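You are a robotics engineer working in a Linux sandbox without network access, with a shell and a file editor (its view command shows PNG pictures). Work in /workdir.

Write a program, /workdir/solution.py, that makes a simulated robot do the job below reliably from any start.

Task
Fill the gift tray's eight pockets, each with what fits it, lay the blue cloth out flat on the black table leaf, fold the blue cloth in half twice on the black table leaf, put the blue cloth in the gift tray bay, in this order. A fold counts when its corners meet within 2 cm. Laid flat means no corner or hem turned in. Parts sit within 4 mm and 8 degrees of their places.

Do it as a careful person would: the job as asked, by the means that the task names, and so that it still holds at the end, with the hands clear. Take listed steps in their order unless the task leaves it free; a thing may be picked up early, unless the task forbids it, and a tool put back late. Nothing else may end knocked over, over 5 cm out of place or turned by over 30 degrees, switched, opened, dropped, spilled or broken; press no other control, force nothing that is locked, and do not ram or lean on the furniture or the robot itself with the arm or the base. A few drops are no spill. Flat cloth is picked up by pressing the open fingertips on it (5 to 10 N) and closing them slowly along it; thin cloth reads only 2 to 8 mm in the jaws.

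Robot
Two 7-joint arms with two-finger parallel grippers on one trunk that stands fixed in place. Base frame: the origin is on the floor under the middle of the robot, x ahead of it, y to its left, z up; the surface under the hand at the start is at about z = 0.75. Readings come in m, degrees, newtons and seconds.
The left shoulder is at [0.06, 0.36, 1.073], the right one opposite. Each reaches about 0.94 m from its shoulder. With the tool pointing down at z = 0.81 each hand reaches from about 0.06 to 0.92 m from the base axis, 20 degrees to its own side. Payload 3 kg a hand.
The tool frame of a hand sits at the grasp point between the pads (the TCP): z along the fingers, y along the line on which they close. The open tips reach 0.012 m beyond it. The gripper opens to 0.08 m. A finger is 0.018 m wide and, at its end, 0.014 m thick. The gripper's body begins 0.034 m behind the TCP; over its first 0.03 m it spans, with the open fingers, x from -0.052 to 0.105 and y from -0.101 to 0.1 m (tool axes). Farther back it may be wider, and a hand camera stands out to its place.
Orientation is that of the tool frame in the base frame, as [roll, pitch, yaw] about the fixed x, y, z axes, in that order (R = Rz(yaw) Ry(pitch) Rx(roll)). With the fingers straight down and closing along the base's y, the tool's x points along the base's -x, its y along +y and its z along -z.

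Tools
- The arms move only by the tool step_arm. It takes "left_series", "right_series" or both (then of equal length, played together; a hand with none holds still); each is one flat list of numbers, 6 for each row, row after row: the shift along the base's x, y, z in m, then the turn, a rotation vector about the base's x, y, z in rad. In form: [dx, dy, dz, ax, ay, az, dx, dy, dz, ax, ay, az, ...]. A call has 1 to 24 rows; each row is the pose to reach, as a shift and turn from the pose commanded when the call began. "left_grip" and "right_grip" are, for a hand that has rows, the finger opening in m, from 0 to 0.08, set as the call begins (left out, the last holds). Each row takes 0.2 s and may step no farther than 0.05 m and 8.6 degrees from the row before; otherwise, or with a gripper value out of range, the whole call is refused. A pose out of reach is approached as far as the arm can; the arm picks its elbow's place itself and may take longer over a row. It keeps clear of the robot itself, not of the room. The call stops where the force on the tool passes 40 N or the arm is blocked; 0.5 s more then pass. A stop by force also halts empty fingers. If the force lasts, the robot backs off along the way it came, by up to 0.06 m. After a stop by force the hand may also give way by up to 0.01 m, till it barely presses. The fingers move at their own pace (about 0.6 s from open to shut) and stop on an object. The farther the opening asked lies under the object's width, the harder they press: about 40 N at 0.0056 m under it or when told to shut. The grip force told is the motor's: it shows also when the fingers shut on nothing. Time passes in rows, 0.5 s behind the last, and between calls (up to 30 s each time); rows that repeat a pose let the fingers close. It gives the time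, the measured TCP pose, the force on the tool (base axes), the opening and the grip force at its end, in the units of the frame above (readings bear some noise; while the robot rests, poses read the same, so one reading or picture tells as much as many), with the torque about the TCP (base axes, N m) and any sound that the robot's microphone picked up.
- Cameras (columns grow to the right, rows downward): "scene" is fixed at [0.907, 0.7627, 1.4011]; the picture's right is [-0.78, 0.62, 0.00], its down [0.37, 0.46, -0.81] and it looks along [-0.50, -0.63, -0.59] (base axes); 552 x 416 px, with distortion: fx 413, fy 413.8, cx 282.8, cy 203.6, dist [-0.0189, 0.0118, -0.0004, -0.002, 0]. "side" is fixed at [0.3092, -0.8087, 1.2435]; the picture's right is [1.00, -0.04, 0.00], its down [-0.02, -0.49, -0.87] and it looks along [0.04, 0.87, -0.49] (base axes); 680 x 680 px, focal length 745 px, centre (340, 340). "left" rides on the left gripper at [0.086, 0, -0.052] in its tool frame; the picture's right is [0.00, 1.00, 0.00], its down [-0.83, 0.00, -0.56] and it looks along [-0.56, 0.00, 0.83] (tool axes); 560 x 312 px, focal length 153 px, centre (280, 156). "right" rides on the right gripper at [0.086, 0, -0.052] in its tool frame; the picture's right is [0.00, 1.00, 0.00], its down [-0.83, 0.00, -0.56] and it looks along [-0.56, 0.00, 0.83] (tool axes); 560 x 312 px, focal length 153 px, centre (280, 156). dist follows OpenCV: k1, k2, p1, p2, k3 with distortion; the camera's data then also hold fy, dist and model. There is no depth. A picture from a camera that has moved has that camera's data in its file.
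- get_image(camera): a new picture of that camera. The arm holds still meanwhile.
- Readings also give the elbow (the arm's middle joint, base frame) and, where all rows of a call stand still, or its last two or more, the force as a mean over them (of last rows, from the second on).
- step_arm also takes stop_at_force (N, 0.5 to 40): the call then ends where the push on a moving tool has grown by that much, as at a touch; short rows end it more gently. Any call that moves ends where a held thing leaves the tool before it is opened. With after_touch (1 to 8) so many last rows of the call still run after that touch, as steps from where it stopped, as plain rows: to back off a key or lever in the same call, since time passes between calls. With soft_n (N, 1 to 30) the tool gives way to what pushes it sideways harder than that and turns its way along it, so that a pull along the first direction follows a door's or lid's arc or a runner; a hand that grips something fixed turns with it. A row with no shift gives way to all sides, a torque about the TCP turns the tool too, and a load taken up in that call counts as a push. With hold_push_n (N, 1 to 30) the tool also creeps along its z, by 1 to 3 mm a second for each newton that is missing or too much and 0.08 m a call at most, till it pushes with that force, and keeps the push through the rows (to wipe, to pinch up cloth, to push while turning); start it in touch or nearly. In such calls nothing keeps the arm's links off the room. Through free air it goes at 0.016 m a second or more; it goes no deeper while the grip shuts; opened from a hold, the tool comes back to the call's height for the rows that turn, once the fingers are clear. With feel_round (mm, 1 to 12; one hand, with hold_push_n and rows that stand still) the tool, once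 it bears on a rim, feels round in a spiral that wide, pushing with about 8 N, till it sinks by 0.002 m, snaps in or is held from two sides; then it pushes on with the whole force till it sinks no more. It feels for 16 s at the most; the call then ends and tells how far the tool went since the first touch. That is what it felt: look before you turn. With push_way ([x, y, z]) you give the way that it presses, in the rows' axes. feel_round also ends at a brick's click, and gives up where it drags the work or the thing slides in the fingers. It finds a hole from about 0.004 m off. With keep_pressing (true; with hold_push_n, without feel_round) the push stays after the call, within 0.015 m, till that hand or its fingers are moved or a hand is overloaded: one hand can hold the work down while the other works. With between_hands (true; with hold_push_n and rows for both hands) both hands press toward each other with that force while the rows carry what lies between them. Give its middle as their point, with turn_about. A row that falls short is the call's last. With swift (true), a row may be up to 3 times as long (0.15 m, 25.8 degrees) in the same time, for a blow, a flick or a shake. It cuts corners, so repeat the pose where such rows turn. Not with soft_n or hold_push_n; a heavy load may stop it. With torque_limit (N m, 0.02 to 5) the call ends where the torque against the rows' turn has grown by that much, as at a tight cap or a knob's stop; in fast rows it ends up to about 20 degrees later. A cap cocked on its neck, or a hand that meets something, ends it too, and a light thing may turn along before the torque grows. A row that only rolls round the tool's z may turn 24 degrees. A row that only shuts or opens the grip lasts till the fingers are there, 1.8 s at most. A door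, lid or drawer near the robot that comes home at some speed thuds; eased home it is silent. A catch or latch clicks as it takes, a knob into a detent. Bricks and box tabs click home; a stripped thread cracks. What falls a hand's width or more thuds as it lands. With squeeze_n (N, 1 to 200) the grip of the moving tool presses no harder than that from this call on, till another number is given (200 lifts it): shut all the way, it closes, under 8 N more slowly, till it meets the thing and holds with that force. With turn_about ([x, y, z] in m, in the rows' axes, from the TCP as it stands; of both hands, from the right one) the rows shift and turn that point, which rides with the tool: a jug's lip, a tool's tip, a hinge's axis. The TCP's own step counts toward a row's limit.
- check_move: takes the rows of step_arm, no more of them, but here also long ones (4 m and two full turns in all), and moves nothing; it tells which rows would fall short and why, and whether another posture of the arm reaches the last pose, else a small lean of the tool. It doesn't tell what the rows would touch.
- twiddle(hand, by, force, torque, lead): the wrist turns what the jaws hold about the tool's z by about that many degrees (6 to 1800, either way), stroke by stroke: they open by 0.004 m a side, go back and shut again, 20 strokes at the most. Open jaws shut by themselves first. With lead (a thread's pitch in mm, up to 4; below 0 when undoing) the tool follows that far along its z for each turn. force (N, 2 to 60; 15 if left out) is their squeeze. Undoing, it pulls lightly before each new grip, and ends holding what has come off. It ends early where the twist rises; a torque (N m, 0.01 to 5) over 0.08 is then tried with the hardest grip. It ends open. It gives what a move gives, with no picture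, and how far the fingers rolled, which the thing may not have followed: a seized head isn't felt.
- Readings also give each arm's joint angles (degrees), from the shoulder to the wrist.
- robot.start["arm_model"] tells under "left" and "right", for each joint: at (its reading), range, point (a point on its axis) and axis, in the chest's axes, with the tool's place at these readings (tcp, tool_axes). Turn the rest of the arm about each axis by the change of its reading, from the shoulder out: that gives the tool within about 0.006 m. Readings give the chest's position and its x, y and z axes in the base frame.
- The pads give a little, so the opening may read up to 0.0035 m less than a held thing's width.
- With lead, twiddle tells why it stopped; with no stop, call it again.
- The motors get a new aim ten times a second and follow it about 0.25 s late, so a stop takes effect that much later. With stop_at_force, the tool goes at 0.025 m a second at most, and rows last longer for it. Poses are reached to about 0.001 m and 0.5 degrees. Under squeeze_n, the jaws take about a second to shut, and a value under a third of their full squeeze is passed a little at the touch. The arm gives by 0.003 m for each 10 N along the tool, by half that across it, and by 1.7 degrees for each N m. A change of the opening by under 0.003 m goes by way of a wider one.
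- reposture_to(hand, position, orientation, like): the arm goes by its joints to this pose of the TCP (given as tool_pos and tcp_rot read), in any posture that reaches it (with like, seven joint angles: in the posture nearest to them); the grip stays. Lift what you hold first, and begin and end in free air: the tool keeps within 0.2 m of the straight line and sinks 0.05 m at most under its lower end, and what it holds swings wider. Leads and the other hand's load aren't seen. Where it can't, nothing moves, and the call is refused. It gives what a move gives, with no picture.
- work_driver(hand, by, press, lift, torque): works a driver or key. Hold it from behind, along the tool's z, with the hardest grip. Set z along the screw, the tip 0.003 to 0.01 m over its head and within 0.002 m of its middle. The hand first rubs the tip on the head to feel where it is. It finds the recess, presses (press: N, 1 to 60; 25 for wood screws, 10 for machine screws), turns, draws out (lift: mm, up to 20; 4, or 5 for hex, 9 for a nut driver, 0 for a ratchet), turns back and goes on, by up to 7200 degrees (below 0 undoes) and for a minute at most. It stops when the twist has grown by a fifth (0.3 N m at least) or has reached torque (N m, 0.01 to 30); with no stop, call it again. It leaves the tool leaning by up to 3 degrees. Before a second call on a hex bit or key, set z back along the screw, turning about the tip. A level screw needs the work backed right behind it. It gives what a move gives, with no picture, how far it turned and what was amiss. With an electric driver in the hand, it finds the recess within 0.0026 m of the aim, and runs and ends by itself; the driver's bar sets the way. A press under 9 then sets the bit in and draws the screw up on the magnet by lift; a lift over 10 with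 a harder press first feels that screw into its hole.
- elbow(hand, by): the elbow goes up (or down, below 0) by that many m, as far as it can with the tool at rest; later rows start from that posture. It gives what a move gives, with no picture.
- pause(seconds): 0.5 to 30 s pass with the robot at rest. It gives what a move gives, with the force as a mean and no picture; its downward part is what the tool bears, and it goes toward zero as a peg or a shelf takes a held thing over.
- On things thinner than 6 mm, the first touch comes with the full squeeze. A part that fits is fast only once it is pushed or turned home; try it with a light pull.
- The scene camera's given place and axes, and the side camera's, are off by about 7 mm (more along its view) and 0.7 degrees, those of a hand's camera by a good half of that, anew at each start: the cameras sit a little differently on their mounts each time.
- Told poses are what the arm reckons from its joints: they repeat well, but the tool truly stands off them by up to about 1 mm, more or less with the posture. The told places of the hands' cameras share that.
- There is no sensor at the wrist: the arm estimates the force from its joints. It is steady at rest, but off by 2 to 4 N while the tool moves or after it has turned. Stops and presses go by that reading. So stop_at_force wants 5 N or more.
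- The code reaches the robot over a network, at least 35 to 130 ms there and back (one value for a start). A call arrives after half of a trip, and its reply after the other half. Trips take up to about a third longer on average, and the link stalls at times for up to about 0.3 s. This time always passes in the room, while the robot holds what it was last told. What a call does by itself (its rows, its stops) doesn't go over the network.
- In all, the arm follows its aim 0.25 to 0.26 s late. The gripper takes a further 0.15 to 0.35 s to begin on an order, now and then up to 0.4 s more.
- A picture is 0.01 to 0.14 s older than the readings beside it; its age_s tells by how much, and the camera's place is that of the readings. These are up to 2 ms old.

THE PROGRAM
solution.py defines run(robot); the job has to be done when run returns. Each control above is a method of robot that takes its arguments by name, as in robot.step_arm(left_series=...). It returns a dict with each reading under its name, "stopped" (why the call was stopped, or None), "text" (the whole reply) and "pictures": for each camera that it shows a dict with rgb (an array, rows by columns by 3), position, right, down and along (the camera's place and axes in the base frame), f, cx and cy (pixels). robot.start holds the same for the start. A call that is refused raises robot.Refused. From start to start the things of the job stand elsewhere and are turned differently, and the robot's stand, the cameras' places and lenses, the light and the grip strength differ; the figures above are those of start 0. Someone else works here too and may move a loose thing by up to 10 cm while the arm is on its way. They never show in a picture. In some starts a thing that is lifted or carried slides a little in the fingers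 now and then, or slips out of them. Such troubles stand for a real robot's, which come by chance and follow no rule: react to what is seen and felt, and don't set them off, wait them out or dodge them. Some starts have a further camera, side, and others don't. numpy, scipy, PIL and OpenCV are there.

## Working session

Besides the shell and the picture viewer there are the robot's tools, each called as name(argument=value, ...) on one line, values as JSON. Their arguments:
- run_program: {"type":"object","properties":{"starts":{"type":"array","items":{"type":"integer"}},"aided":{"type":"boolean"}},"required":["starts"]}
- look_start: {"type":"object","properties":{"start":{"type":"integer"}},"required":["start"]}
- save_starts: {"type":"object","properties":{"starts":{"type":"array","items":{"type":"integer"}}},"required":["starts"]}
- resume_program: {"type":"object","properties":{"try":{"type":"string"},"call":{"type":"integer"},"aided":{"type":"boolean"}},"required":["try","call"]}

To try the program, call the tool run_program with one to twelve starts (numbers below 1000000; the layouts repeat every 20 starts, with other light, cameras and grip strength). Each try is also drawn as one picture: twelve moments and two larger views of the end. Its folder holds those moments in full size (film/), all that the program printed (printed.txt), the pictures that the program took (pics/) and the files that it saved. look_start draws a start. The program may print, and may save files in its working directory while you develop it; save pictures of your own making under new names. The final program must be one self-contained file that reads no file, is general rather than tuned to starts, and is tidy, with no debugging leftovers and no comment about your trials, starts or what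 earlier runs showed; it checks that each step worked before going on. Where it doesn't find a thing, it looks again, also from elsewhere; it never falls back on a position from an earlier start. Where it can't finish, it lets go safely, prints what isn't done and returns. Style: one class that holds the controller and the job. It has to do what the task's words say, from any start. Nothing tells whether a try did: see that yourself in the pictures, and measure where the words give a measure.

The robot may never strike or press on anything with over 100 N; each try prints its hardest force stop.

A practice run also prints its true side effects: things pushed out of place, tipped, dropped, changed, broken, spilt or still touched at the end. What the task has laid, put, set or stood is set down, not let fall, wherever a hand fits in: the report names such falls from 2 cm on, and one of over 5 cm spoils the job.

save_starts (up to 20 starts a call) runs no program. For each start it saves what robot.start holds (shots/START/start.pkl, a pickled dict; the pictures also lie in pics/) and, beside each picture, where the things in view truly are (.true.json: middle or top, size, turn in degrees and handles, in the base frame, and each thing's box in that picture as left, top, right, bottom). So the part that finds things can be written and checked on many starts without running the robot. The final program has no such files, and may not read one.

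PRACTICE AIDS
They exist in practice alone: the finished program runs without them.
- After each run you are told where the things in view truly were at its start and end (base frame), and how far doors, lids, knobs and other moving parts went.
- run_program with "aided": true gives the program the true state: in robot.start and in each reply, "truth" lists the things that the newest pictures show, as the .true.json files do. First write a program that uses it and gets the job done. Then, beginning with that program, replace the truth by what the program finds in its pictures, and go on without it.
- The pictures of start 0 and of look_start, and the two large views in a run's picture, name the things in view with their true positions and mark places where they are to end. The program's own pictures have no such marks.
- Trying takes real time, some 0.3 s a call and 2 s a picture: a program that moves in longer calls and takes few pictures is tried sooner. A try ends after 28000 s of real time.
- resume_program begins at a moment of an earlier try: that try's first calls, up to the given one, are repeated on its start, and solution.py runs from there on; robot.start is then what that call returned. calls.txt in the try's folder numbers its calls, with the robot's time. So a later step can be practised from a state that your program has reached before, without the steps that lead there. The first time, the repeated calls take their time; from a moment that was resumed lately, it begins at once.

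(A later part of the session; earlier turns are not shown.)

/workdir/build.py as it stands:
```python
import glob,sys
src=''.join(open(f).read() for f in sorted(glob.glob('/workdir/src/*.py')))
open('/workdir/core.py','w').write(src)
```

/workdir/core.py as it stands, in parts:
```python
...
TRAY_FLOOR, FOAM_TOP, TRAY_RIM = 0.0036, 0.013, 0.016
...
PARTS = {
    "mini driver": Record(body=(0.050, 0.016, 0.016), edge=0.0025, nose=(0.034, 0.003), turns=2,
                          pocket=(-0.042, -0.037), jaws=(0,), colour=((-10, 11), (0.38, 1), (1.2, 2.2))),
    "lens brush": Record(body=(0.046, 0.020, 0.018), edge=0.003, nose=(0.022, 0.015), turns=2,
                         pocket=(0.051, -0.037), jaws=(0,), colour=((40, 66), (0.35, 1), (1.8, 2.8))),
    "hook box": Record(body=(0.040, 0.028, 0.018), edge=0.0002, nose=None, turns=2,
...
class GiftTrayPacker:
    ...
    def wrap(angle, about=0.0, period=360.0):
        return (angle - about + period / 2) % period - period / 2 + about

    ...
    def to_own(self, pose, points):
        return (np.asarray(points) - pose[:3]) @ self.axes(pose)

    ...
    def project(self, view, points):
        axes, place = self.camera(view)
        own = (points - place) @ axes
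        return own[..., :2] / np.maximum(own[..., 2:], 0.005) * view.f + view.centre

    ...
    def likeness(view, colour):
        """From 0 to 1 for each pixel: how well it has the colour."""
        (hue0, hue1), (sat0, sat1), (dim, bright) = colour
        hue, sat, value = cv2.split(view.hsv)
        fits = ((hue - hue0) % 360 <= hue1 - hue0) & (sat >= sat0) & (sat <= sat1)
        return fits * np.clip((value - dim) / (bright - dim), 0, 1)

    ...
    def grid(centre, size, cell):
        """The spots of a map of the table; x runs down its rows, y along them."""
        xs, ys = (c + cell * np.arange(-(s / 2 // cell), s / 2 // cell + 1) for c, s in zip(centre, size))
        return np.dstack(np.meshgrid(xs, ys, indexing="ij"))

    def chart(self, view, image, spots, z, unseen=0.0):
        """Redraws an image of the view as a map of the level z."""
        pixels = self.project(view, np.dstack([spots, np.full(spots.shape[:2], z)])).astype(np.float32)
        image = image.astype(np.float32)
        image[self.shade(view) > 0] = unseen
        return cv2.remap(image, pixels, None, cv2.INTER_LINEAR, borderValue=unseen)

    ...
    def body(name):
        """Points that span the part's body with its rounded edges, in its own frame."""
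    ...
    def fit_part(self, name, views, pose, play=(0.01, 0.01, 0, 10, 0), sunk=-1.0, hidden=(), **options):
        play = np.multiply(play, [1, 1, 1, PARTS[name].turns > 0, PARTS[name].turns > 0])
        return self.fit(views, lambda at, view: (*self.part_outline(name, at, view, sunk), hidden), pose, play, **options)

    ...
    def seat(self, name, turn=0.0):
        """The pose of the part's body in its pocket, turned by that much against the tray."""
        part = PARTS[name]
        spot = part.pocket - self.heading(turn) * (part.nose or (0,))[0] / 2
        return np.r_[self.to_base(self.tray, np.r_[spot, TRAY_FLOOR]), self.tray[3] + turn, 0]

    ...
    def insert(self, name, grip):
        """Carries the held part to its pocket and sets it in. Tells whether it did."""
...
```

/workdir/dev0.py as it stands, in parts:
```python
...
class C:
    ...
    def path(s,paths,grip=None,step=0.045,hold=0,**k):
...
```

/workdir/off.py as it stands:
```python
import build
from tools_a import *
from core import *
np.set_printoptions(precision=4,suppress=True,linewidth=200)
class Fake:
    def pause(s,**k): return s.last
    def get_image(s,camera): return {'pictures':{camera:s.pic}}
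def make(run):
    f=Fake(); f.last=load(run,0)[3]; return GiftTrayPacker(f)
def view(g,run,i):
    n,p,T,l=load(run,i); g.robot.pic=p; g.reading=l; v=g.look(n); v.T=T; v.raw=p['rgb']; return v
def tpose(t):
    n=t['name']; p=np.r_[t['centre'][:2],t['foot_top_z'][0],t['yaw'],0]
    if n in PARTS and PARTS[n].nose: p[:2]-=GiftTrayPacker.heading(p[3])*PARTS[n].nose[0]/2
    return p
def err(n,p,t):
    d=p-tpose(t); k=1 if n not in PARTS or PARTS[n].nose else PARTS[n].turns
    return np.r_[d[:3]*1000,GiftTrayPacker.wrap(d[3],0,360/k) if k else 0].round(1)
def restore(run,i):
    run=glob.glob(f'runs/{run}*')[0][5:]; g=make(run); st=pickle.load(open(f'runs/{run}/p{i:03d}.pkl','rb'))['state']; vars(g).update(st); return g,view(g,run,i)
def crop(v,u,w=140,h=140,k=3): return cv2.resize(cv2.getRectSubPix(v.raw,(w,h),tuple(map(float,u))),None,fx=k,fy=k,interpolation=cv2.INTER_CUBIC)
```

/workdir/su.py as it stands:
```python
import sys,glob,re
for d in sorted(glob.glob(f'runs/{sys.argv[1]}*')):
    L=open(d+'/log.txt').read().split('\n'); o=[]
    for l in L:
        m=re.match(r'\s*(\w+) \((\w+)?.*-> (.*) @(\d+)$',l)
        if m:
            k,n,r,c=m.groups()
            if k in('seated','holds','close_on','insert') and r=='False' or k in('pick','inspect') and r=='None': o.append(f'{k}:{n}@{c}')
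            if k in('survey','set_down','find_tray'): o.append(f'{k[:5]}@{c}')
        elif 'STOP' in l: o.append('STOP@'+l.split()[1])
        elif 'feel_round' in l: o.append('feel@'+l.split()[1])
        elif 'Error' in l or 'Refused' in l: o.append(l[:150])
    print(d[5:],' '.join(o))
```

View /workdir/tmp/a.png

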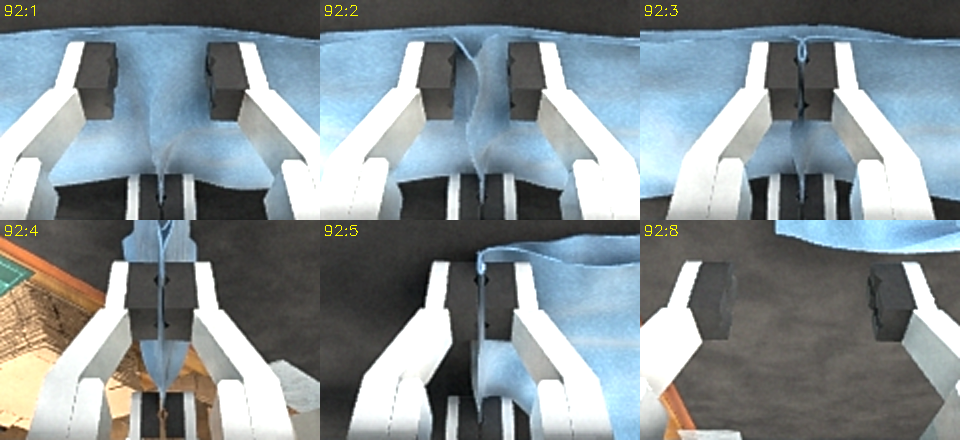

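```bash
cd /workdir && grep -n -A9 "NOTE regrip" runs/063_start97/log.txt | head -11 | cut -c1-420; cat src/f_parts.py | sed -n '/def seated/,/^    def [a-r]/p' | head -60; grep -n "seated.*pad" runs/063_start92/log.txt | head -4 | cut -c1-200
```

```text
980:NOTE regrip 91 @471 [89] [-104,-94,-90,-94] [-49,-53,-61,-56] [1,9,4,5] 0
981-  tray_corners () -> [[0.2167, -0.4901], [0.2273, -0.2063], [0.4026, -0.497], [0.4132, -0.2132]] @471
982-      . 472 843.0 r [0.3188, -0.219, 0.8198] F[0.5, 0.9, 1.2] g0.0027    
983-      . 473 844.2 r [0.318, -0.2474, 0.8217] F[0.0, 1.2, 0.3] g0.0027   right hand out of reach, approached as far as the arm can: row 3 (row 3: the arm would meet the robot's body; short by 0.006 m and 0.0 degrees) 
984-  carry ({hands=(right), span=0, lean=0, station=[0.3155, -0.3362, 0.7726, -2.1357]}, [0.4338, -0.0479, 0.772, 88.9242], [0.3232, -0.1298, 0.779, -2.1357], [0.3211, -0.1848, 0.819, -2.1357], [0.3186, -0.2532, 0.824, -2.1357], [0.3155, -0.3362, 0.7726, -2.1357]) -> False @473
985-NOTE no carry @473 [0.0448, 0.0027] clock: 844.2 left_tool_pos: [0.3802, 0.5799, 1.0303] left_tcp_rot: [179.9, -0.1, 179.8] left_force: [-2.9, 5.6, 2.3] lef
986- tow ({hands=(right), span=0, lean=0, station=[0.3155, -0.3362, 0.7726, -2.1357]}) -> False @473
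987-      . 474 846.8 l [0.3799, 0.5798, 1.1198] F[-2.6, 4.9, 1.0] g0.0448 r [0.3175, -0.2482, 1.1204] F[1.4, 1.2, 0.2] g0.0027    
988-      . 475 847.7 l [0.4137, 0.5803, 1.1202] F[-3.3, 5.1, 2.5] g0.0448 r [0.3517, -0.2485, 1.1206] F[-0.7, 1.3, 0.0] g0.0027    
989-      . 476 848.7 l [0.4141, 0.5798, 1.1201] F[-2.7, 5.4, 3.1] g0.04 {'left_grip': 0.04}   
--
    def seated(self, name, view):
        """Whether the view from above shows the part in its pocket."""
        part = PARTS[name]
        for turn in (0, 180) if part.nose else (0,):
            seat = self.seat(name, turn)
            pose, share = self.fit_part(name, [view], seat, (0.005, 0.005, 0, 5, 0), FOAM_TOP - TRAY_FLOOR, reaches=(2,))
            patch, z = self.grid(seat[:2], (0.016, 0.016), 0.002), seat[2] + part.body[2]
            colour = self.likeness(view, part.colour)
            if name in ("hook box", "screw vial"):
                colour = self.likeness(view, ((90, 375), (0, 0.45), (1.2, 2)))
            if (share > 0.5 and self.chart(view, colour, patch, z).mean() > 0.3
                    and np.linalg.norm((pose - seat)[:2]) < 0.0035 and abs(pose[3] - seat[3]) < 6
                    and self.point_nose(name, seat, view)[3] == seat[3]):
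                return True
        return False

    def check_pockets(self, names):
456:   seated (pad pot, v58) -> False @211
463:   seated (pad pot, v59) -> True @213
616:  seated (pad pot, v74) -> False @273
625:  seated (pad pot, v75) -> False @275
```

```bash
cd /workdir && sed -n '/def seat(/,$p' src/f_parts.py | grep -v '^$' | head -270; sed -n '/def find_edges/,$p' src/d_see.py; sed -n '/def fit_part/,/^    def /p' src/e_find.py
```

```text
    def seat(self, name, turn=0.0):
        """The pose of the part's body in its pocket, turned by that much against the tray."""
        part = PARTS[name]
        spot = part.pocket - self.heading(turn) * (part.nose or (0,))[0] / 2
        return np.r_[self.to_base(self.tray, np.r_[spot, TRAY_FLOOR]), self.tray[3] + turn, 0]
    def holding_pose(self, hand, name, pose, grip):
        """Where the hand is when it holds the part, lying at that pose, by its top."""
        z = pose[2] + PARTS[name].body[2] - GRIP_DEPTH + self.heading(abs(grip.lean)) @ (TIP, 0.005)
        return self.hand_pose(hand, np.r_[pose[:2], z], pose[3] + grip.turn, grip.lean)
    def grip_strain(self, hand, name, pose, grip):
        held = self.holding_pose(hand, name, pose, grip)
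        return max(self.strain(hand, held), self.strain(hand, held + HOVER))
    def clutter(self, name, pose, view):
        """The spots round a part where the fingers would meet the cloth or another part."""
        spots = self.grid(pose[:2], (0.14, 0.14), 0.002)
        colours = [CLOTH_COLOUR] + [part.colour for other, part in PARTS.items() if other != name]
        chart = self.chart(view, np.max([self.likeness(view, colour) for colour in colours], 0), spots, TABLE + 0.015)
        return spots[(chart > 0.6) & (self.outside(spots, pose, PARTS[name].body, pose[3]) > 0.002)]
    def grips(self, hand, name, pose, clutter):
        """The ways in which that hand can pick the part up, each with a cost."""
        part = PARTS[name]
        for turn, lean in product(range(0, 360, 180 if part.nose else 90 if part.turns else 15), LEANS):
            grip = Record(hand=hand, turn=turn, lean=lean, width=part.body[1 - turn // 90 % 2])
            strain = self.grip_strain(hand, name, pose, grip)
            if strain < 1:
                yaw = pose[3] + turn
                crowd = np.clip(0.004 - self.outside(clutter, pose, (0.018, grip.width + 0.042), yaw), 0, 0.008).sum()
                palm = self.to_base(np.r_[pose[:3], yaw, 0], self.box((-0.06, 0.03), (-0.1, 0.1), (0,)))
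                beyond = max(0, palm[:, 0].max() - self.leaf[0] - LEAF[0] / 2 - 0.03)
                grip.cost = 4 * strain + abs(lean) / 10 + 20 * crowd + 60 * beyond + abs(self.wrap(yaw, 20) - 20) / 400
                grip.cost += sum(0.2 + 0.6 * (abs(self.wrap(tried[3] - yaw)) < 40) + 0.3 * (tried[4] == lean)
                                 for by, tried in self.failed[name] if by == hand)
                yield grip
    def seats(self, name, grip):
        """The turns against the tray with which the right hand can set the part in, each after its cost."""
        part = PARTS[name]
        for jaws, half in product(part.jaws, (0, 180)):
            turn = (jaws + half - grip.turn) % 360
            strain = self.grip_strain("right", name, self.seat(name, turn), grip)
            if strain < 1 and grip.lean >= -8 and (not part.turns or turn % (360 // part.turns) == 0):
                yield 4 * strain + 0.3 * (jaws != part.jaws[0]) + 2 * bool(part.nose and turn), turn
    def plan_grip(self, name, pose, clutter):
        """The best grip: one that takes the part to its pocket, or one that first moves it to a better spot."""
        least = min((cost + abs(lean) / 10 for turn, lean in product(range(0, 360, 90), LEANS)
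                     for cost, _ in self.seats(name, Record(turn=turn, lean=lean))), default=0)
        plans = []
        for hand in HANDS:
            for grip in self.grips(hand, name, pose, clutter):
                ways = [(least + 1.2, None)] + (list(self.seats(name, grip)) if hand == "right" else [])
                plans += [Record(**{**vars(grip), "cost": grip.cost + cost, "seat": turn}) for cost, turn in ways]
        direct = [plan for plan in plans if plan.seat is not None and self.moved.count(name) > 1]
        return min(direct or plans, key=lambda plan: plan.cost, default=None)
    def inspect(self, name, hand, yaw):
        """Looks down on where the part was seen. Returns its pose and the view, or None."""
        self.make_room(hand)
        for _ in range(3):
            self.travel({hand: self.lookout(hand, self.seen[name], 0.18, yaw)}, grip=0.08, rest=1)
            view = self.look(hand)
            pose, score = self.spot_part(name, view, self.seen[name][:2], (0.3, 0.3))
            if score < 0.5:
                break
            moved = np.linalg.norm(pose[:2] - self.seen[name][:2])
            self.seen[name] = pose
            if moved < 0.03:
                pose = self.point_nose(name, self.fit_part(name, [view], pose)[0], view)
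                return pose, view
        del self.seen[name]
        return None
    def pick(self, name):
        """Picks the part up. Returns the grip, or None if the hand is still empty."""
        grip, view = self.plan_grip(name, self.seen[name], np.zeros((0, 2))), None
        for _ in range(2):
            if grip and (view is None or view.hand != grip.hand):
                found = self.inspect(name, grip.hand, np.clip(self.wrap(self.seen[name][3] + grip.turn), -45, 90))
                if not found:
                    return None
                pose, view = found
                if grip.hand == "left" and not self.mount["left"].any():
                    self.calibrate_left(name, pose)
                    pose = self.fit_part(name, [view], pose, reaches=(7, 4, 2))[0]
                grip = self.plan_grip(name, pose, self.clutter(name, pose, view))
        if not grip:
            self.push_into_reach(self.seen.pop(name))
            return None
        if grip.seat is None:
            grip.spot = self.free_spot(grip.hand)
        above = self.holding_pose(grip.hand, name, pose, grip) + HOVER
        if view.hand == grip.hand and self.travel({grip.hand: above}, grip=grip.width + 0.014, rest=1):
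            pose = self.measure(name, pose, [view, self.look(grip.hand)])
            if pose is not None and self.close_on(name, pose, grip):
                return grip
        self.failed[name].append((grip.hand, above))
        if len(self.failed[name]) % 2 == 0:
            del self.seen[name]
        return None
    def push_into_reach(self, pose):
        """Pushes a part ahead that lies too close under a shoulder to be gripped."""
        hand = "left" if pose[1] > 0 else "right"
        if np.linalg.norm(pose[:2] - self.shoulder(hand)[:2]) < 0.3:
            behind = np.r_[pose[:2] - [0.035, 0], TOUCH + 0.005, 0, 35]
            self.make_room(hand)
            self.travel({hand: behind + [0.1, 0, 0.06, 0, 0]}, grip=0.012)
            self.go(hand, behind + HOVER, behind, behind + [0.09, 0, 0, 0, 0], step=0.02, stop_at_force=12)
    def measure(self, name, pose, views):
        """The part's exact pose from a view from above and a slanting one; None if they disagree."""
        on_leaf, share = self.fit_part(name, views, self.at_height(pose, TABLE + 0.001))
        if share < 0.7:
            seeds = [pose, np.r_[self.spot_part(name, views[1], pose[:2], (0.14, 0.14))[0][:3], pose[3:]]]
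            raised, better = self.fit_part(name, views, pose, (0.01, 0.01, 0.03, 10, 15), seeds=seeds, reaches=(6, 4, 3, 2))
            if better > 0.6 and TABLE + 0.002 < raised[2] < TABLE + 0.035:
                return raised
        return self.at_height(on_leaf, TABLE) if share > 0.55 else None
    def close_on(self, name, pose, grip):
        """Goes down on the part, shuts the fingers, notes how it lies between them, and lifts."""
        hand, held = grip.hand, self.holding_pose(grip.hand, name, pose, grip)
        held[3] = self.wrap(held[3], self.pose[hand][3])
        if self.lower(hand, held + HOVER / 3) and self.lower(hand, held, step=0.005, stop_at_force=9):
            self.go(hand, grip=0, squeeze_n=200)
            grip.pose, grip.tool = pose, np.r_[self.measured(hand)[0], self.pose[hand][3:]]
            grip.sight = self.sight(name, grip, self.look(hand))
            if grip.sight is not None and abs(grip.sight) < 0.007:
                return self.go(hand, held + HOVER / 2, step=0.007) or self.go(hand, held + HOVER)
            self.go(hand, grip=grip.width + 0.014)
        self.go(hand, self.at_height(self.pose[hand], TRAVEL))
        return False
    def carried(self, grip):
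        """The pose of the held part if it has not slid."""
        now = np.r_[self.measured(grip.hand)[0], self.pose[grip.hand][3:]]
        return np.r_[self.to_base(now, self.to_own(grip.tool, grip.pose[:3]) * [1, 0, 1]), now[3] - grip.turn, 0]
    def sight(self, name, grip, view):
        """How far the held part seems shifted from where it should be; None if it is gone."""
        if abs(self.gap(grip.hand) + 0.0015 - grip.width) > 0.003:
            return None
        expected = self.carried(grip)
        beyond = self.to_base(self.pose[grip.hand], self.box((0.012, 0.06), (-0.03, 0.03), (-0.004, 0.02)))
        pose, share = self.fit_part(name, [view], expected, (0.005, 0.005, 0, 0, 0), hidden=[beyond], reaches=(7, 4, 2.5))
        return (pose - expected)[:2] @ self.heading(self.pose[grip.hand][3]) if share > 0.4 else None
    def holds(self, name, grip, view):
        """Whether the part is still in the fingers the way it was gripped."""
        sight = self.sight(name, grip, view)
        return sight is not None and abs(sight - grip.sight) < 0.0011 * max(2, self.moved.count(name) + 1)
    def free_spot(self, hand):
        """A bare spot on the leaf that both hands reach."""
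        self.make_room(hand)
        self.travel({hand: self.lookout(hand, (self.leaf[0], 0.12), 0.3)})
        view, spots = self.look(hand), self.grid((self.leaf[0], 0.1), (0.4, 0.8), 0.004)
        bare = (self.chart(view, self.bare(view), spots, TABLE) > 0.5) & (self.outside(spots, self.leaf, LEAF) < -0.01)
        room = 0.004 * ndimage.distance_transform_edt(bare & (self.outside(spots, self.tray, TRAY, self.tray[3]) > 0))
        far = np.max([np.linalg.norm(spots - self.shoulder(h)[:2], axis=2) for h in HANDS], 0)
        score = np.minimum(room, 0.075) - 0.05 * far - np.maximum(far - 0.73, 0)
        return spots.reshape(-1, 2)[score.argmax()]
    def set_down(self, name, grip):
        """Sets the held part back, or on its new spot, turned so that the right hand can pack it from there."""
        hand, pose = grip.hand, grip.pose
        if grip.seat is None:
            poses = [np.r_[grip.spot, TABLE, self.tray[3] + turn, 0] for turn in (0, 180, 90, 270)]
            pose = min(poses, key=lambda at: round(self.grip_strain(hand, name, at, grip), 1))
        held = self.holding_pose(hand, name, pose, grip)
        self.travel({hand: held + HOVER / 2})
        self.go(hand, held - HOVER / 40, step=0.004, stop_at_force=6)
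        self.go(hand, grip=grip.width + 0.014)
        self.go(hand, self.at_height(self.pose[hand], TRAVEL))
        self.seen[name] = pose
        self.moved.append(name)
    def insert(self, name, grip):
        """Carries the held part to its pocket and sets it in. Tells whether it did."""
        hand = grip.hand
        for _ in range(3):
            held = self.holding_pose(hand, name, self.seat(name, grip.seat), grip)
            if not self.travel({hand: held + HOVER}, rest=1):
                return False
            view = self.look(hand)
            if not self.holds(name, grip, view):
                return False
            pose, share = self.fit_tray([view], self.tray, self.solids(name, self.carried(grip)), reaches=(4, 2))
            if share > 0.65:
                self.tray = pose
                break
            self.find_tray()
        else:
            return False
        goal = self.holding_pose(hand, name, self.seat(name, grip.seat), grip)
        goal[3] = self.wrap(goal[3], held[3])
        goal[:2] -= self.carried(grip)[:2] - self.measured(hand)[0][:2]
        if not self.sink(name, goal):
            return False
        self.go(hand, grip=grip.width + 0.0035)
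        self.go(hand, self.pose[hand] + HOVER / 2, held + HOVER, rest=1)
        return True
    def sink(self, name, goal):
        """Lowers the held part into its pocket, feeling round for it if the part lands on the rim."""
        hand, over = "right", goal[2] + FOAM_TOP - TRAY_FLOOR + 0.003
        tips = self.heading(abs(goal[4])) @ (TIP, 0.009) + 0.0012
        lowest = max(goal[2], TABLE + tips + (FOAM_TOP if PARTS[name].nose else TRAY_RIM))
        for shift in ((0, 0), (2, 0), (-2, 0), (0, 1.5), (0, -1.5), (4, 0), (-4, 0), (2, 1.5), (-2, -1.5)):
            if not self.settle(hand, np.r_[self.to_base(goal, np.r_[shift, 0] / 1000)[:2], over, goal[3:]]) or self.empty(hand):
                return False
            for _ in range(2):
                self.lower(hand, self.at_height(self.pose[hand], lowest), step=0.002, stop_at_force=6)
                if self.measured(hand)[0][2] < lowest + 0.0012:
                    return True
            if self.measured(hand)[0][2] < goal[2] + (0.0025 if PARTS[name].nose else 0.004):
                return True
            self.go(hand, self.at_height(self.pose[hand], over))
        return False
    def seated(self, name, view):
        """Whether the view from above shows the part in its pocket."""
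        part = PARTS[name]
        for turn in (0, 180) if part.nose else (0,):
            seat = self.seat(name, turn)
            pose, share = self.fit_part(name, [view], seat, (0.005, 0.005, 0, 5, 0), FOAM_TOP - TRAY_FLOOR, reaches=(2,))
            patch, z = self.grid(seat[:2], (0.016, 0.016), 0.002), seat[2] + part.body[2]
            colour = self.likeness(view, part.colour)
            if name in ("hook box", "screw vial"):
                colour = self.likeness(view, ((90, 375), (0, 0.45), (1.2, 2)))
            if (share > 0.5 and self.chart(view, colour, patch, z).mean() > 0.3
                    and np.linalg.norm((pose - seat)[:2]) < 0.0035 and abs(pose[3] - seat[3]) < 6
                    and self.point_nose(name, seat, view)[3] == seat[3]):
                return True
        return False
    def check_pockets(self, names):
        """Looks down on the foam and notes which of these parts sit in their pockets."""
        self.make_room("right")
        doubted = set(names)
        self.packed |= doubted
        for aside in (0, 0.025, -0.025):
            spot = self.to_base(self.tray, (0, np.mean(FOAM_Y), 0)) + [-0.03, aside, 0]
            self.travel({"right": self.lookout("right", spot, 0.175)}, grip=0.08, rest=1)
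            view = self.look("right")
            pose = self.spot_tray(view, self.tray)
            if pose is None or self.fit_tray([view], pose, reaches=(2,))[1] < 0.55:
                self.find_tray()
                continue
            self.tray = pose
            doubted = {name for name in doubted if not self.seated(name, view)}
            if not doubted:
                break
        self.packed -= doubted
    def pack(self, name):
        """One try at bringing the part nearer to its pocket or into it."""
        grip = self.pick(name)
        if not grip:
            return
        del self.seen[name]
        if grip.seat is not None and (self.insert(name, grip) or self.empty(grip.hand)):
            self.check_pockets([name])
        elif not self.empty(grip.hand):
            self.set_down(name, grip)
    def fill_pockets(self):
        """Packs each part that is not in its pocket, till one look at the tray shows them all there."""
        surveys = 0
        for _ in range(3):
            for name, _ in product(PARTS, range(8)):
                if name not in self.packed and name not in self.seen:
                    self.survey(surveys)
                    surveys += 1
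                if name not in self.packed and name in self.seen:
                    self.pack(name)
            self.check_pockets(PARTS)
            self.seen = {}
            if len(self.packed) == len(PARTS):
                return
        raise RuntimeError("no pocket holds the " + " or the ".join(name for name in PARTS if name not in self.packed))
    def find_edges(self, view, pose, outline, reach, bright):
        """Looks for an edge across the outline at each of its points, up to reach pixels away.

        The thing lies to the left of its outline. It is brighter than what is beside it, or else
        is told from that by its colour.
        """
        points, ways, solids = outline(pose, view)
        pixels = self.project(view, self.to_base(pose, points))
        shown = ndimage.map_coordinates(self.shade(view, solids), pixels.T[::-1], order=0, cval=1) == 0
        points, ways, pixels = points[shown], ways[shown], pixels[shown]
        if len(points) < 8:
            return None
        tangents = self.project(view, self.to_base(pose, points + 1e-4 * ways)) - pixels
        normals = tangents[:, ::-1] * [-1, 1] / np.maximum(np.linalg.norm(tangents, axis=1), 1e-9)[:, None]
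        offsets = np.arange(-reach - 0.75, reach + 0.76, 0.125)
        lines = (pixels[:, None] + normals[:, None] * offsets[:, None]).astype(np.float32)
        profiles = cv2.remap(cv2.GaussianBlur(view.rgb, (0, 0), 0.5), lines, None, cv2.INTER_CUBIC,
                             borderMode=cv2.BORDER_REPLICATE)
        if bright:
            tint = np.tile([1.0, 1.0, 0.0], (len(points), 1))
        else:
            tint = np.median(profiles[:, 0], axis=0) - profiles[:, -4:].mean(1)
            tint -= 0.75 * tint.mean(1, keepdims=True)
        levels = np.einsum("ijk,ik->ij", profiles, tint / np.maximum(np.linalg.norm(tint, axis=1), 1e-6)[:, None])
        drops, offsets = levels[:, :-12] - levels[:, 12:], offsets[6:-6]
        best = (drops * np.exp(-(offsets / reach) ** 2 / (2 if reach > 3 else 20))).argmax(1)
        found = (drops.max(1) > 0.12) & (np.abs(offsets[best]) < reach)
        return Record(view=view, points=points[found], normals=normals[found], count=len(points),
                      pixels=(pixels + normals * offsets[best, None])[found])

    def fit(self, views, outline, pose, play, reaches=(5, 3, 2), bright=False, mount_play=None, seeds=None):
        """Moves the outline onto the edges in the views; with mount_play, the camera on its mount too.

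        play tells how far the pose may be off, along and about the thing's own axes; seeds tell
        where the thing seems to be in each view. Returns the pose and the share of the outline
        that lies on an edge in the worst view.
        """
        hand, start, share = views[0].hand, np.array(pose, float), 0.0
        play = np.r_[play, np.zeros(6) if mount_play is None else mount_play]
        mount, free = self.mount[hand].copy(), np.flatnonzero(play)

        def apply(values):
            change = np.zeros(11)
            change[free] = values * play[free]
            self.mount[hand] = mount + change[5:]
            return np.r_[self.to_base(start, change[:3]), start[3:] + change[3:5]]

        def misses(values, matches):
            at = apply(values)
            return [((self.project(m.view, self.to_base(at, m.points)) - m.pixels) * m.normals).sum(1) for m in matches]

        values = np.zeros(len(free))
        for reach in reaches:
            poses, seeds = seeds or [apply(values)] * len(views), None
            matches = [self.find_edges(view, at, outline, reach, bright) for view, at in zip(views, poses)]
            matches = [match for match in matches if match]
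            if not matches:
                return apply(0 * values), 0.0
            values = least_squares(lambda v: np.concatenate(misses(v, matches) + [np.tile(v / 4, 16)]), values,
                                   loss="cauchy", f_scale=reach / 3).x
            share = min((np.abs(miss) < 1.2).sum() / m.count for miss, m in zip(misses(values, matches), matches))
        return apply(values), share

    def fit_part(self, name, views, pose, play=(0.01, 0.01, 0, 10, 0), sunk=-1.0, hidden=(), **options):
        play = np.multiply(play, [1, 1, 1, PARTS[name].turns > 0, PARTS[name].turns > 0])
        return self.fit(views, lambda at, view: (*self.part_outline(name, at, view, sunk), hidden), pose, play, **options)

    def fit_tray(self, views, pose, held=(), **options):
        return self.fit(views, lambda at, view: self.tray_outline(at, view, held), pose, (0.01, 0.01, 0, 4, 0),
                        bright=True, **options)
```

```bash
cd /workdir && cat > tmp/s92.py <<'E'
import sys; sys.path.insert(0,'/workdir')
from off import *
ims=[]
for i in (58,59,74,75):
    g,v=restore('063_start92',i); name='pad pot'; part=PARTS[name]; seat=g.seat(name,0)
    pose,share=g.fit_part(name,[v],seat,(.005,.005,0,5,0),FOAM_TOP-TRAY_FLOOR,reaches=(2,))
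    patch,z=g.grid(seat[:2],(.016,.016),.002),seat[2]+part.body[2]
    print(i,share,(pose-seat)*1e3,g.chart(v,g.likeness(v,part.colour),patch,z).mean(),err(name,seat,v.T[name]))
    u=g.project(v,seat[None,:3]+[0,0,.02])[0]; ims.append(crop(v,u,70,70,3))
grid(ims,4)
E
python3 tmp/s92.py
```

```text
58 0.8627450980392157 [ 0.658  -1.1549  0.      0.      0.    ] 0.004820848 [-0.8  0.2 -0.4  0. ]
59 0.8 [ 0.6115 -1.7085  0.      0.      0.    ] 0.3758113 [-0.8  0.5 -0.4  0. ]
74 0.7843137254901961 [ 0.6018 -1.3868  0.      0.      0.    ] 0.16685508 [-0.6  0.1 -0.4  0. ]
75 0.8 [ 0.6675 -1.6187  0.      0.      0.    ] 0.088563405 [-0.7  0.  -0.4  0. ]
```

View /workdir/tmp/a.png

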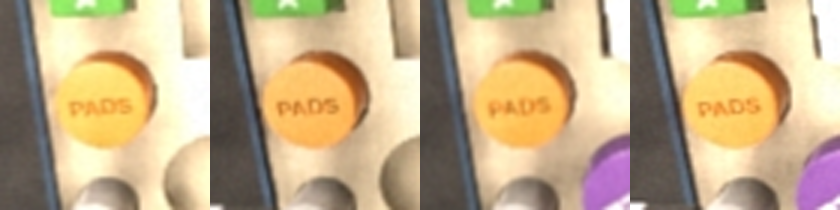

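```bash
cd /workdir && sed -n '/def look/,/def camera/p;/def likeness/,/def bare/p' src/d_see.py; cat > tmp/s92.py <<'E'
import sys; sys.path.insert(0,'/workdir')
from off import *
import re,collections
R=collections.defaultdict(list)
for d in sorted(glob.glob('runs/06[13]*')):
    L=open(d+'/log.txt').read()
    ms=re.findall(r'seated \(([a-z ]+), v(\d+)\) -> (\w+)',L)
    i=int([m for m in ms if m[0]=='cleaner bottle'][-1][1]); g,v=restore(d[5:],i)
    for name,part in PARTS.items():
        seat=g.seat(name,0); patch,z=g.grid(seat[:2],(.016,.016),.002),seat[2]+part.body[2]
        R[name].append([np.median(g.chart(v,v.hsv[...,k].astype(np.float32),patch,z)) for k in range(3)]+[g.chart(v,g.likeness(v,part.colour),patch,z).mean()])
    if '92' in d: print('92',np.round(R['pad pot'][-1],2))
    print(d[5:],[(m[0],m[1]) for m in ms if m[2]=='False'][:5]) if any(m[2]=='False' for m in ms) else 0
for n,r in R.items(): print(n,np.min(r,0).round(2),np.max(r,0).round(2),PARTS[n].colour)
E
python3 tmp/s92.py 2>&1 | tail -22 | cut -c1-200
```

```text
    def look(self, hand):
        """A picture from the hand, with its colours scaled so that the black leaf reads (1, 1, 1)."""
        picture = self.robot.get_image(camera=hand)["pictures"][hand]
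        rgb = np.asarray(picture["rgb"], np.float32)
        sample = cv2.blur(rgb, (5, 5))[:200:3, ::3].reshape(-1, 3)
        grey = sample[np.ptp(sample, axis=1) <= 0.25 * sample.max(1)]
        level = grey.sum(1)
        rgb = rgb / np.maximum(grey[level <= 1.6 * np.percentile(level, 25)].mean(0), 1)
        return Record(hand=hand, rgb=rgb, hsv=cv2.cvtColor(cv2.GaussianBlur(rgb, (0, 0), 0.7), cv2.COLOR_RGB2HSV),
                      axes=np.c_[picture["right"], picture["down"], picture["along"]],
                      place=np.array(picture["position"]), f=picture["f"],
                      centre=np.array([picture["cx"], picture["cy"]]) - 0.5,
                      tool=self.measured(hand), gap=self.gap(hand))

    def camera(self, view):
    def likeness(view, colour):
        """From 0 to 1 for each pixel: how well it has the colour."""
        (hue0, hue1), (sat0, sat1), (dim, bright) = colour
        hue, sat, value = cv2.split(view.hsv)
        fits = ((hue - hue0) % 360 <= hue1 - hue0) & (sat >= sat0) & (sat <= sat1)
        return fits * np.clip((value - dim) / (bright - dim), 0, 1)

    @staticmethod
    def bare(view):
061_start81 [('mini driver', '21')]
061_start83 [('screw vial', '49'), ('cleaner bottle', '102'), ('cleaner bottle', '103'), ('cleaner bottle', '104'), ('pad pot', '123')]
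061_start85 [('pad pot', '57'), ('screw vial', '73'), ('wax cube', '73'), ('pad pot', '73'), ('gel pot', '73')]
061_start86 [('gel pot', '75'), ('gel pot', '76'), ('pad pot', '102'), ('wax cube', '102'), ('pad pot', '129')]
061_start87 [('mini driver', '18'), ('mini driver', '19'), ('mini driver', '20'), ('mini driver', '28'), ('mini driver', '29')]
061_start90 [('cleaner bottle', '74'), ('cleaner bottle', '75'), ('cleaner bottle', '76'), ('wax cube', '116'), ('pad pot', '116')]
061_start91 [('wax cube', '42'), ('screw vial', '48'), ('wax cube', '123'), ('pad pot', '123'), ('wax cube', '124')]
92 [39.85  0.61  3.19  0.24]
063_start92 [('pad pot', '58'), ('pad pot', '74'), ('pad pot', '75'), ('pad pot', '76'), ('pad pot', '109')]
063_start98 [('lens brush', '23'), ('lens brush', '24'), ('lens brush', '25')]
mini driver [1.76 0.18 1.94 0.  ] [41.51  0.7   3.77  0.9 ] ((-10, 11), (0.38, 1), (1.2, 2.2))
lens brush [44.73  0.62  2.91  0.95] [57.87  0.85  4.38  1.  ] ((40, 66), (0.35, 1), (1.8, 2.8))
hook box [214.42   0.08   3.02   0.  ] [349.94   0.29   4.45   1.  ] ((-60, -5), (0.08, 0.45), (1.6, 3))
wax cube [105.7    0.22   2.31   0.42] [112.32   0.49   3.4    0.79] ((88, 138), (0.25, 1), (1.1, 2))
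screw vial [170.63   0.01   1.36   0.36] [205.37   0.06   3.38   0.99] ((0, 360), (0, 0.2), (1.7, 2.4))
pad pot [27.32  0.59  2.9   0.24] [39.85  0.79  4.25  1.  ] ((20, 39), (0.35, 1), (2.3, 3.3))
gel pot [258.5    0.15   2.53   0.53] [276.57   0.34   3.34   0.75] ((243, 298), (0.15, 1), (1.3, 2.2))
cleaner bottle [164.6    0.24   2.31   0.53] [170.06   0.49   3.92   1.  ] ((148, 184), (0.22, 1), (1.3, 2.2))
```

```bash
cd /workdir && python3 su.py 063_start98 | sed -E 's/ (STOP|set_d)@[0-9]+//g' | cut -c1-600; grep -nE "^ +(sight|holds|sink|insert|plan_grip|seated) \(lens" runs/063_start98/log.txt | sed -E 's/\{[^}]*turn=([0-9]+), lean=([-0-9]+)[^}]*\}/t\1 l\2/; s/\[[^]]*\]//g' | cut -c1-110 | head -50
```

```text
063_start98 find_@6 surve@20 insert:lens@100 insert:lens@114 seated:lens@117 seated:lens@119 seated:lens@121 surve@127 insert:lens@186 insert:lens@253 insert:lens@324 insert:lens@389 insert:lens@436 pick:hook@442 surve@467 holds:wax@479 insert:wax@479
92:   plan_grip (lens brush, , ) -> t0 l0 @40
98:   plan_grip (lens brush, , arr(1050, 2)) -> t180 l0 @42
108:    sight (lens brush, t180 l0, v18) -> -0.00332 @48
114:    sight (lens brush, t180 l0, v19) -> -0.002679 @51
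115:   holds (lens brush, t180 l0, v19) -> True @51
202:   sink (lens brush, ) -> False @100
203:  insert (lens brush, t180 l0) -> False @100
212:   plan_grip (lens brush, , ) -> t180 l0 @104
218:   plan_grip (lens brush, , arr(1068, 2)) -> t180 l0 @106
228:    sight (lens brush, t180 l0, v22) -> -0.003369 @112
233:  insert (lens brush, t180 l0) -> False @114
242:   seated (lens brush, v23) -> False @117
249:   seated (lens brush, v24) -> False @119
256:   seated (lens brush, v25) -> False @121
275:   plan_grip (lens brush, , ) -> t0 l0 @127
283:   plan_grip (lens brush, , arr(1996, 2)) -> t0 l0 @130
295:    sight (lens brush, t0 l0, v32) -> -0.001388 @136
301:    sight (lens brush, t0 l0, v33) -> -0.001501 @139
302:   holds (lens brush, t0 l0, v33) -> True @139
387:   sink (lens brush, ) -> False @186
388:  insert (lens brush, t0 l0) -> False @186
397:   plan_grip (lens brush, , ) -> t0 l0 @190
403:   plan_grip (lens brush, , arr(1627, 2)) -> t0 l0 @192
415:    sight (lens brush, t0 l0, v36) -> -0.001134 @198
421:    sight (lens brush, t0 l0, v37) -> -0.0008401 @201
422:   holds (lens brush, t0 l0, v37) -> True @201
512:   sink (lens brush, ) -> False @253
513:  insert (lens brush, t0 l0) -> False @253
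522:   plan_grip (lens brush, , ) -> t0 l0 @257
528:   plan_grip (lens brush, , arr(1640, 2)) -> t0 l0 @259
540:    sight (lens brush, t0 l0, v40) -> -0.001007 @265
546:    sight (lens brush, t0 l0, v41) -> -0.0001652 @268
547:   holds (lens brush, t0 l0, v41) -> True @268
641:   sink (lens brush, ) -> False @324
642:  insert (lens brush, t0 l0) -> False @324
651:   plan_grip (lens brush, , ) -> t0 l0 @328
657:   plan_grip (lens brush, , arr(1658, 2)) -> t0 l0 @330
669:    sight (lens brush, t0 l0, v44) -> -0.001447 @336
675:    sight (lens brush, t0 l0, v45) -> -0.001131 @339
676:   holds (lens brush, t0 l0, v45) -> True @339
764:   sink (lens brush, ) -> False @389
765:  insert (lens brush, t0 l0) -> False @389
774:   plan_grip (lens brush, , ) -> t0 l0 @393
780:   plan_grip (lens brush, , arr(1561, 2)) -> t0 l0 @395
792:    sight (lens brush, t0 l0, v48) -> -0.001371 @401
798:    sight (lens brush, t0 l0, v49) -> -0.001219 @404
799:   holds (lens brush, t0 l0, v49) -> True @404
858:   sink (lens brush, ) -> False @436
859:  insert (lens brush, t0 l0) -> False @436
867:   seated (lens brush, v50) -> True @438
```

```bash
cd /workdir && sed -n '303,322p' runs/063_start98/log.txt | cut -c1-170; cat > tmp/s98.py <<'E'
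import sys; sys.path.insert(0,'/workdir')
from off import *
ims=[]
for i in (17,19,33,37,45,50):
    g,v=restore('063_start98',i); t=v.T['lens brush']; tr=v.T.get('gift tray'); p=tpose(t)
    print(i,(g.to_own(np.r_[v.tool[0],g.pose['right'][3:]],p[:3])*1e3).round(1),round(g.wrap(p[3]-g.pose['right'][3],0,180),1),tr and (tr['centre'],tr['yaw'],g.tray),g.mount['right'] if i==17 else '')
    ims.append(cv2.resize(v.raw[40:300,130:430],None,fx=1,fy=1))
grid(ims,3)
E
python3 tmp/s98.py
```

```text
   fit_tray ((v33), [0.4602, -0.3937, 0.75, -1.0047, 0.0], (arr(128, 3), arr(8, 3))) -> ([0.4596, -0.3937, 0.75, -0.9687, 0.0], 0.8439) @139
      . 140 188.3 r [0.4983, -0.4303, 0.7887] F[-0.1, -0.4, 2.3] g0.0191    
    lower (right, [0.4983, -0.4314, 0.788, -0.9687, 0.0]) -> True @140
      . 141 189.1 r [0.4988, -0.4308, 0.7886] F[-0.2, 0.0, 2.3] g0.0191    
      . 142 189.8 r [0.4981, -0.4317, 0.7888] F[0.3, -0.9, 1.6] g0.0191    
    empty (right) -> False @142
      . 143 191.7 r [0.4988, -0.4311, 0.7812] F[-1.3, -0.8, -1.3] g0.0191 {'stop_at_force': 6} STOP stopped in row 6 (right hand): the force on the tool changed by as muc
    lower (right, [0.4979, -0.4324, 0.7762, -0.811, 0.0]) -> False @143
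      . 144 192.8 r [0.4986, -0.4313, 0.7811] F[1.2, 2.1, 0.0] g0.0191 {'stop_at_force': 6} STOP stopped in row 3 (right hand): the force on the tool changed by as much a
    lower (right, [0.4988, -0.4311, 0.7762, -0.811, 0.0]) -> False @144
      . 145 193.6 r [0.4978, -0.4307, 0.7878] F[1.2, 0.1, -0.2] g0.0191    
      . 146 194.5 r [0.4999, -0.4314, 0.7877] F[2.4, 1.8, 0.3] g0.0191    
    lower (right, [0.5003, -0.4314, 0.788, -0.9687, 0.0]) -> True @146
    empty (right) -> False @146
      . 147 196.2 r [0.4998, -0.4312, 0.7809] F[0.4, 0.7, 1.6] g0.0191 {'stop_at_force': 6} STOP stopped in row 6 (right hand): the force on the tool changed by as much a
    lower (right, [0.5003, -0.4314, 0.7762, -0.9687, 0.0]) -> False @147
      . 148 197.3 r [0.4998, -0.4312, 0.7809] F[-0.1, 0.0, 1.1] g0.0191 {'stop_at_force': 6} STOP stopped in row 3 (right hand): the force on the tool changed by as much 
    lower (right, [0.4998, -0.4312, 0.7762, -0.9687, 0.0]) -> False @148
      . 149 198.1 r [0.4995, -0.4316, 0.7877] F[-1.4, -2.3, -2.4] g0.0191    
      . 150 199.0 r [0.4961, -0.4313, 0.7876] F[-1.2, -1.5, -1.3] g0.0191    
17 [ -0.6  -0.8 -61.6] 0.1 ([0.461, -0.394, 0.758], -1.0, array([ 0.4611, -0.3938,  0.75  , -1.0411,  0.    ])) [ 0.0278  0.0401  0.1951 -0.0018 -0.0014  0.0012]
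19 [ -0.9   0.3 -26.6] 0.0 ([0.461, -0.394, 0.758], -1.0, array([ 0.4611, -0.3938,  0.75  , -1.0411,  0.    ])) 
33 [  0.5   0.5 -27.4] -1.0 ([0.46, -0.394, 0.758], -1.0, array([ 0.4602, -0.3937,  0.75  , -1.0047,  0.    ])) 
37 [  0.6   0.  -28.2] -0.0 ([0.458, -0.394, 0.758], -1.0, array([ 0.4596, -0.3937,  0.75  , -0.9687,  0.    ])) 
45 [ -0.2  -0.1 -26.4] -0.3 ([0.455, -0.391, 0.758], -2.0, array([ 0.4559, -0.3912,  0.75  , -1.7264,  0.    ])) 
50 [ 42.2  41.4 -83.5] -2.0 ([0.452, -0.388, 0.758], -2.0, array([ 0.4536, -0.3882,  0.75  , -2.1551,  0.    ])) 
```

View /workdir/tmp/a.png

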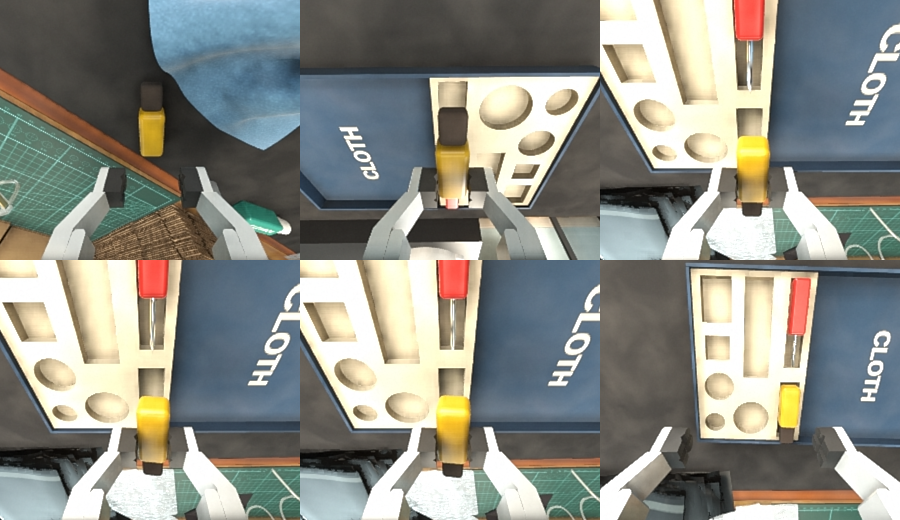

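```bash
cd /workdir && for r in 116,202 303,387 800,858; do sed -n "${r}p" runs/063_start98/log.txt | grep -E "stop_at_force" | sed -E 's/^ +\. ([0-9]+) [0-9.]+ r \[0\.([0-9]+), -0\.([0-9]+), 0\.([0-9]+)\] F(\[[^]]*\]).*/\2,\3,\4/' | awk 'NR%2==0' | tr '\n' ' '; echo; done; for s in 93 94 95 96 97 92 89; do grep -B3 -m1 "sink (lens" runs/063_start$s/log.txt | grep -E "stop_at" | cut -c1-110; grep -m1 -E "holds \(lens" runs/063_start$s/log.txt | grep -o '@.*'; done
```

```text
5,4314,7793 4971,4309,7854 5018,4315,7818 4998,4331,7784 4995,4301,7863 4956,4309,7862 5039,4311,7816 4972,433,7854 5016,4295,7865 
4986,4313,7811 4998,4312,7809 4968,4315,7807 498,4298,7807 4982,4327,7808 5018,4318,7806 4942,4312,7808 5007,4303,7805 4966,4322,7875 
4919,427,781 4939,4265,781 4897,4268,781 4918,4258,7872 4919,428,788 4955,427,7807 
      . 76 113.0 r [0.431, -0.4199, 0.7769] F[0.0, 0.6, -0.6] g0.019 {'stop_at_force': 6}   
@72
      . 108 155.7 r [0.4221, -0.4004, 0.7765] F[0.3, 0.9, -0.3] g0.0192 {'stop_at_force': 6}   
@102
      . 57 75.7 r [0.4378, -0.2976, 0.7762] F[-0.4, -1.9, 2.0] g0.0191 {'stop_at_force': 6}   
@52
      . 101 155.2 r [0.5715, -0.3829, 0.7762] F[0.1, -1.7, 0.1] g0.0191 {'stop_at_force': 6}   
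@96
      . 89 120.9 r [0.3537, -0.3872, 0.7782] F[-0.8, 0.2, -1.4] g0.0192 {'stop_at_force': 6}   
@86
      . 56 82.4 r [0.5418, -0.3956, 0.7758] F[2.3, -1.7, -2.7] g0.0194 {'stop_at_force': 6}   
@51
      . 110 180.9 r [0.4739, -0.4606, 0.7764] F[-2.4, 0.2, 0.7] g0.0192 {'stop_at_force': 6}   
@107
```

```bash
cd /workdir && sed -n '284,300p' runs/063_start98/log.txt | sed -E 's/\{hand[^}]*\}//' | cut -c1-200;  grep -E "^ +measure \(" runs/063_start98/log.txt | sed -E 's/, \[.*->//' | cut -c1-100 | head -12; cat > tmp/s98.py <<'E'
import sys; sys.path.insert(0,'/workdir')
from off import *
for i in (18,19,22,32,33,36,37):
    g,v=restore('063_start98',i); t=v.T['lens brush']; p=tpose(t)
    print(i,(g.to_own(np.r_[v.tool[0],g.pose['right'][3:]],t['centre'])*1e3).round(1),t['foot_top_z'],{k:t[k] for k in t if 'tilt' in k or 'tip' in k})
E
python3 tmp/s98.py
```

```text
      . 131 179.6 r [0.5222, -0.3456, 0.812] F[-3.6, 3.0, -1.1] g0.034 {'right_grip': 0.034}   
    fit_part (lens brush, (v30, v31), [0.5224, -0.3468, 0.751, 311.6721, 0.0]) -> ([0.5225, -0.3462, 0.751, 309.6753, 0.0], 0.4519) @132
    spot_part (lens brush, v31, [0.5224, -0.3468], (0.14, 0.14)) -> ([0.5264, -0.3508, 0.75, 127.5, 0.0], 0.8739) @132
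    fit_part (lens brush, (v30, v31), [0.5224, -0.3468, 0.75, 311.6721, 0.0], (0.01, 0.01, 0.03, 10, 15)) -> ([0.5228, -0.3462, 0.7591, 311.76, -3.231], 0.9881) @132
   measure (lens brush, [0.5224, -0.3468, 0.75, 311.6721, 0.0], (v30, v31)) -> [0.5228, -0.3462, 0.7591, 311.76, -3.231] @132
      . 133 180.5 r [0.5229, -0.3448, 0.7956] F[-2.7, 1.3, -1.0] g0.034    
    lower (right, [0.5228, -0.3462, 0.7945, -48.24, 0.0]) -> True @133
      . 134 181.6 r [0.5231, -0.3451, 0.7817] F[-0.9, 0.9, 1.5] g0.034 {'stop_at_force': 9}   
    lower (right, [0.5228, -0.3462, 0.7811, -48.24, 0.0]) -> True @134
      . 135 182.8 r [0.523, -0.3451, 0.7817] F[-1.1, 1.2, 1.3] g0.0191 {'squeeze_n': 200, 'right_grip': 0.0}   
     fit_part (lens brush, (v32), [0.5235, -0.3456, 0.7591, -48.24, 0.0], (0.005, 0.005, 0, 0, 0)) -> ([0.5229, -0.3443, 0.7591, -48.24, 0.0], 1) @136
    sight (lens brush, , v32) -> -0.001388 @136
      . 137 184.0 r [0.5223, -0.3449, 0.8018] F[-1.9, 1.0, -0.3] g0.0191    
   close_on (lens brush, [0.5228, -0.3462, 0.7591, 311.76, -3.231], ) -> True @137
  pick (lens brush) ->  @137
      . 138 187.1 r [0.4995, -0.4301, 0.8164] F[0.8, 0.3, 1.6] g0.0191    
     fit_part (lens brush, (v33), [0.5002, -0.4301, 0.7938, -1.0047, 0.0], (0.005, 0.005, 0, 0, 0)) -> ([0.4987, -0.4294, 0.7938, -1.0047, 0.0], 0.8378) @139
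   measure (mini driver [0.4538, 0.0923, 0.75, 265.8576, 0.0] @25
   measure (lens brush [0.5974, -0.1083, 0.75, 223.8183, 0.0] @44
   measure (lens brush [0.5966, -0.1084, 0.75, 224.1007, 0.0] @108
   measure (lens brush [0.5228, -0.3462, 0.7591, 311.76, -3.231] @132
   measure (lens brush [0.5226, -0.3482, 0.7592, 311.3374, -2.7126] @194
   measure (lens brush [0.5229, -0.3499, 0.7586, 309.6527, -4.2163] @261
   measure (lens brush [0.5224, -0.3502, 0.7586, 308.9868, -5.1264] @332
   measure (lens brush [0.5212, -0.3508, 0.7589, 307.8092, -4.8431] @397
   measure (hook box None @442
   measure (hook box [0.4336, 0.1205, 0.75, 69.1469, 0.0] @448
   measure (wax cube [0.3299, 0.0156, 0.75, 63.6998, 0.0] @472
   measure (wax cube [0.3293, 0.0166, 0.75, 63.3295, 0.0] @487
18 [-11.9  -0.2 -13.3] [0.75, 0.768] {'tilt': 1}
19 [-11.9   0.3 -15.6] [0.789, 0.81] {'tilt': 2}
22 [-11.   -0.2 -13.2] [0.75, 0.768] {'tilt': 1}
32 [ 12.    0.  -13.7] [0.754, 0.782] {'tilt': 8}
33 [ 11.5   0.3 -13.4] [0.789, 0.817] {'tilt': 8}
36 [ 12.    1.1 -13.3] [0.754, 0.782] {'tilt': 9}
37 [ 11.6  -0.  -13.2] [0.787, 0.816] {'tilt': 9}
```

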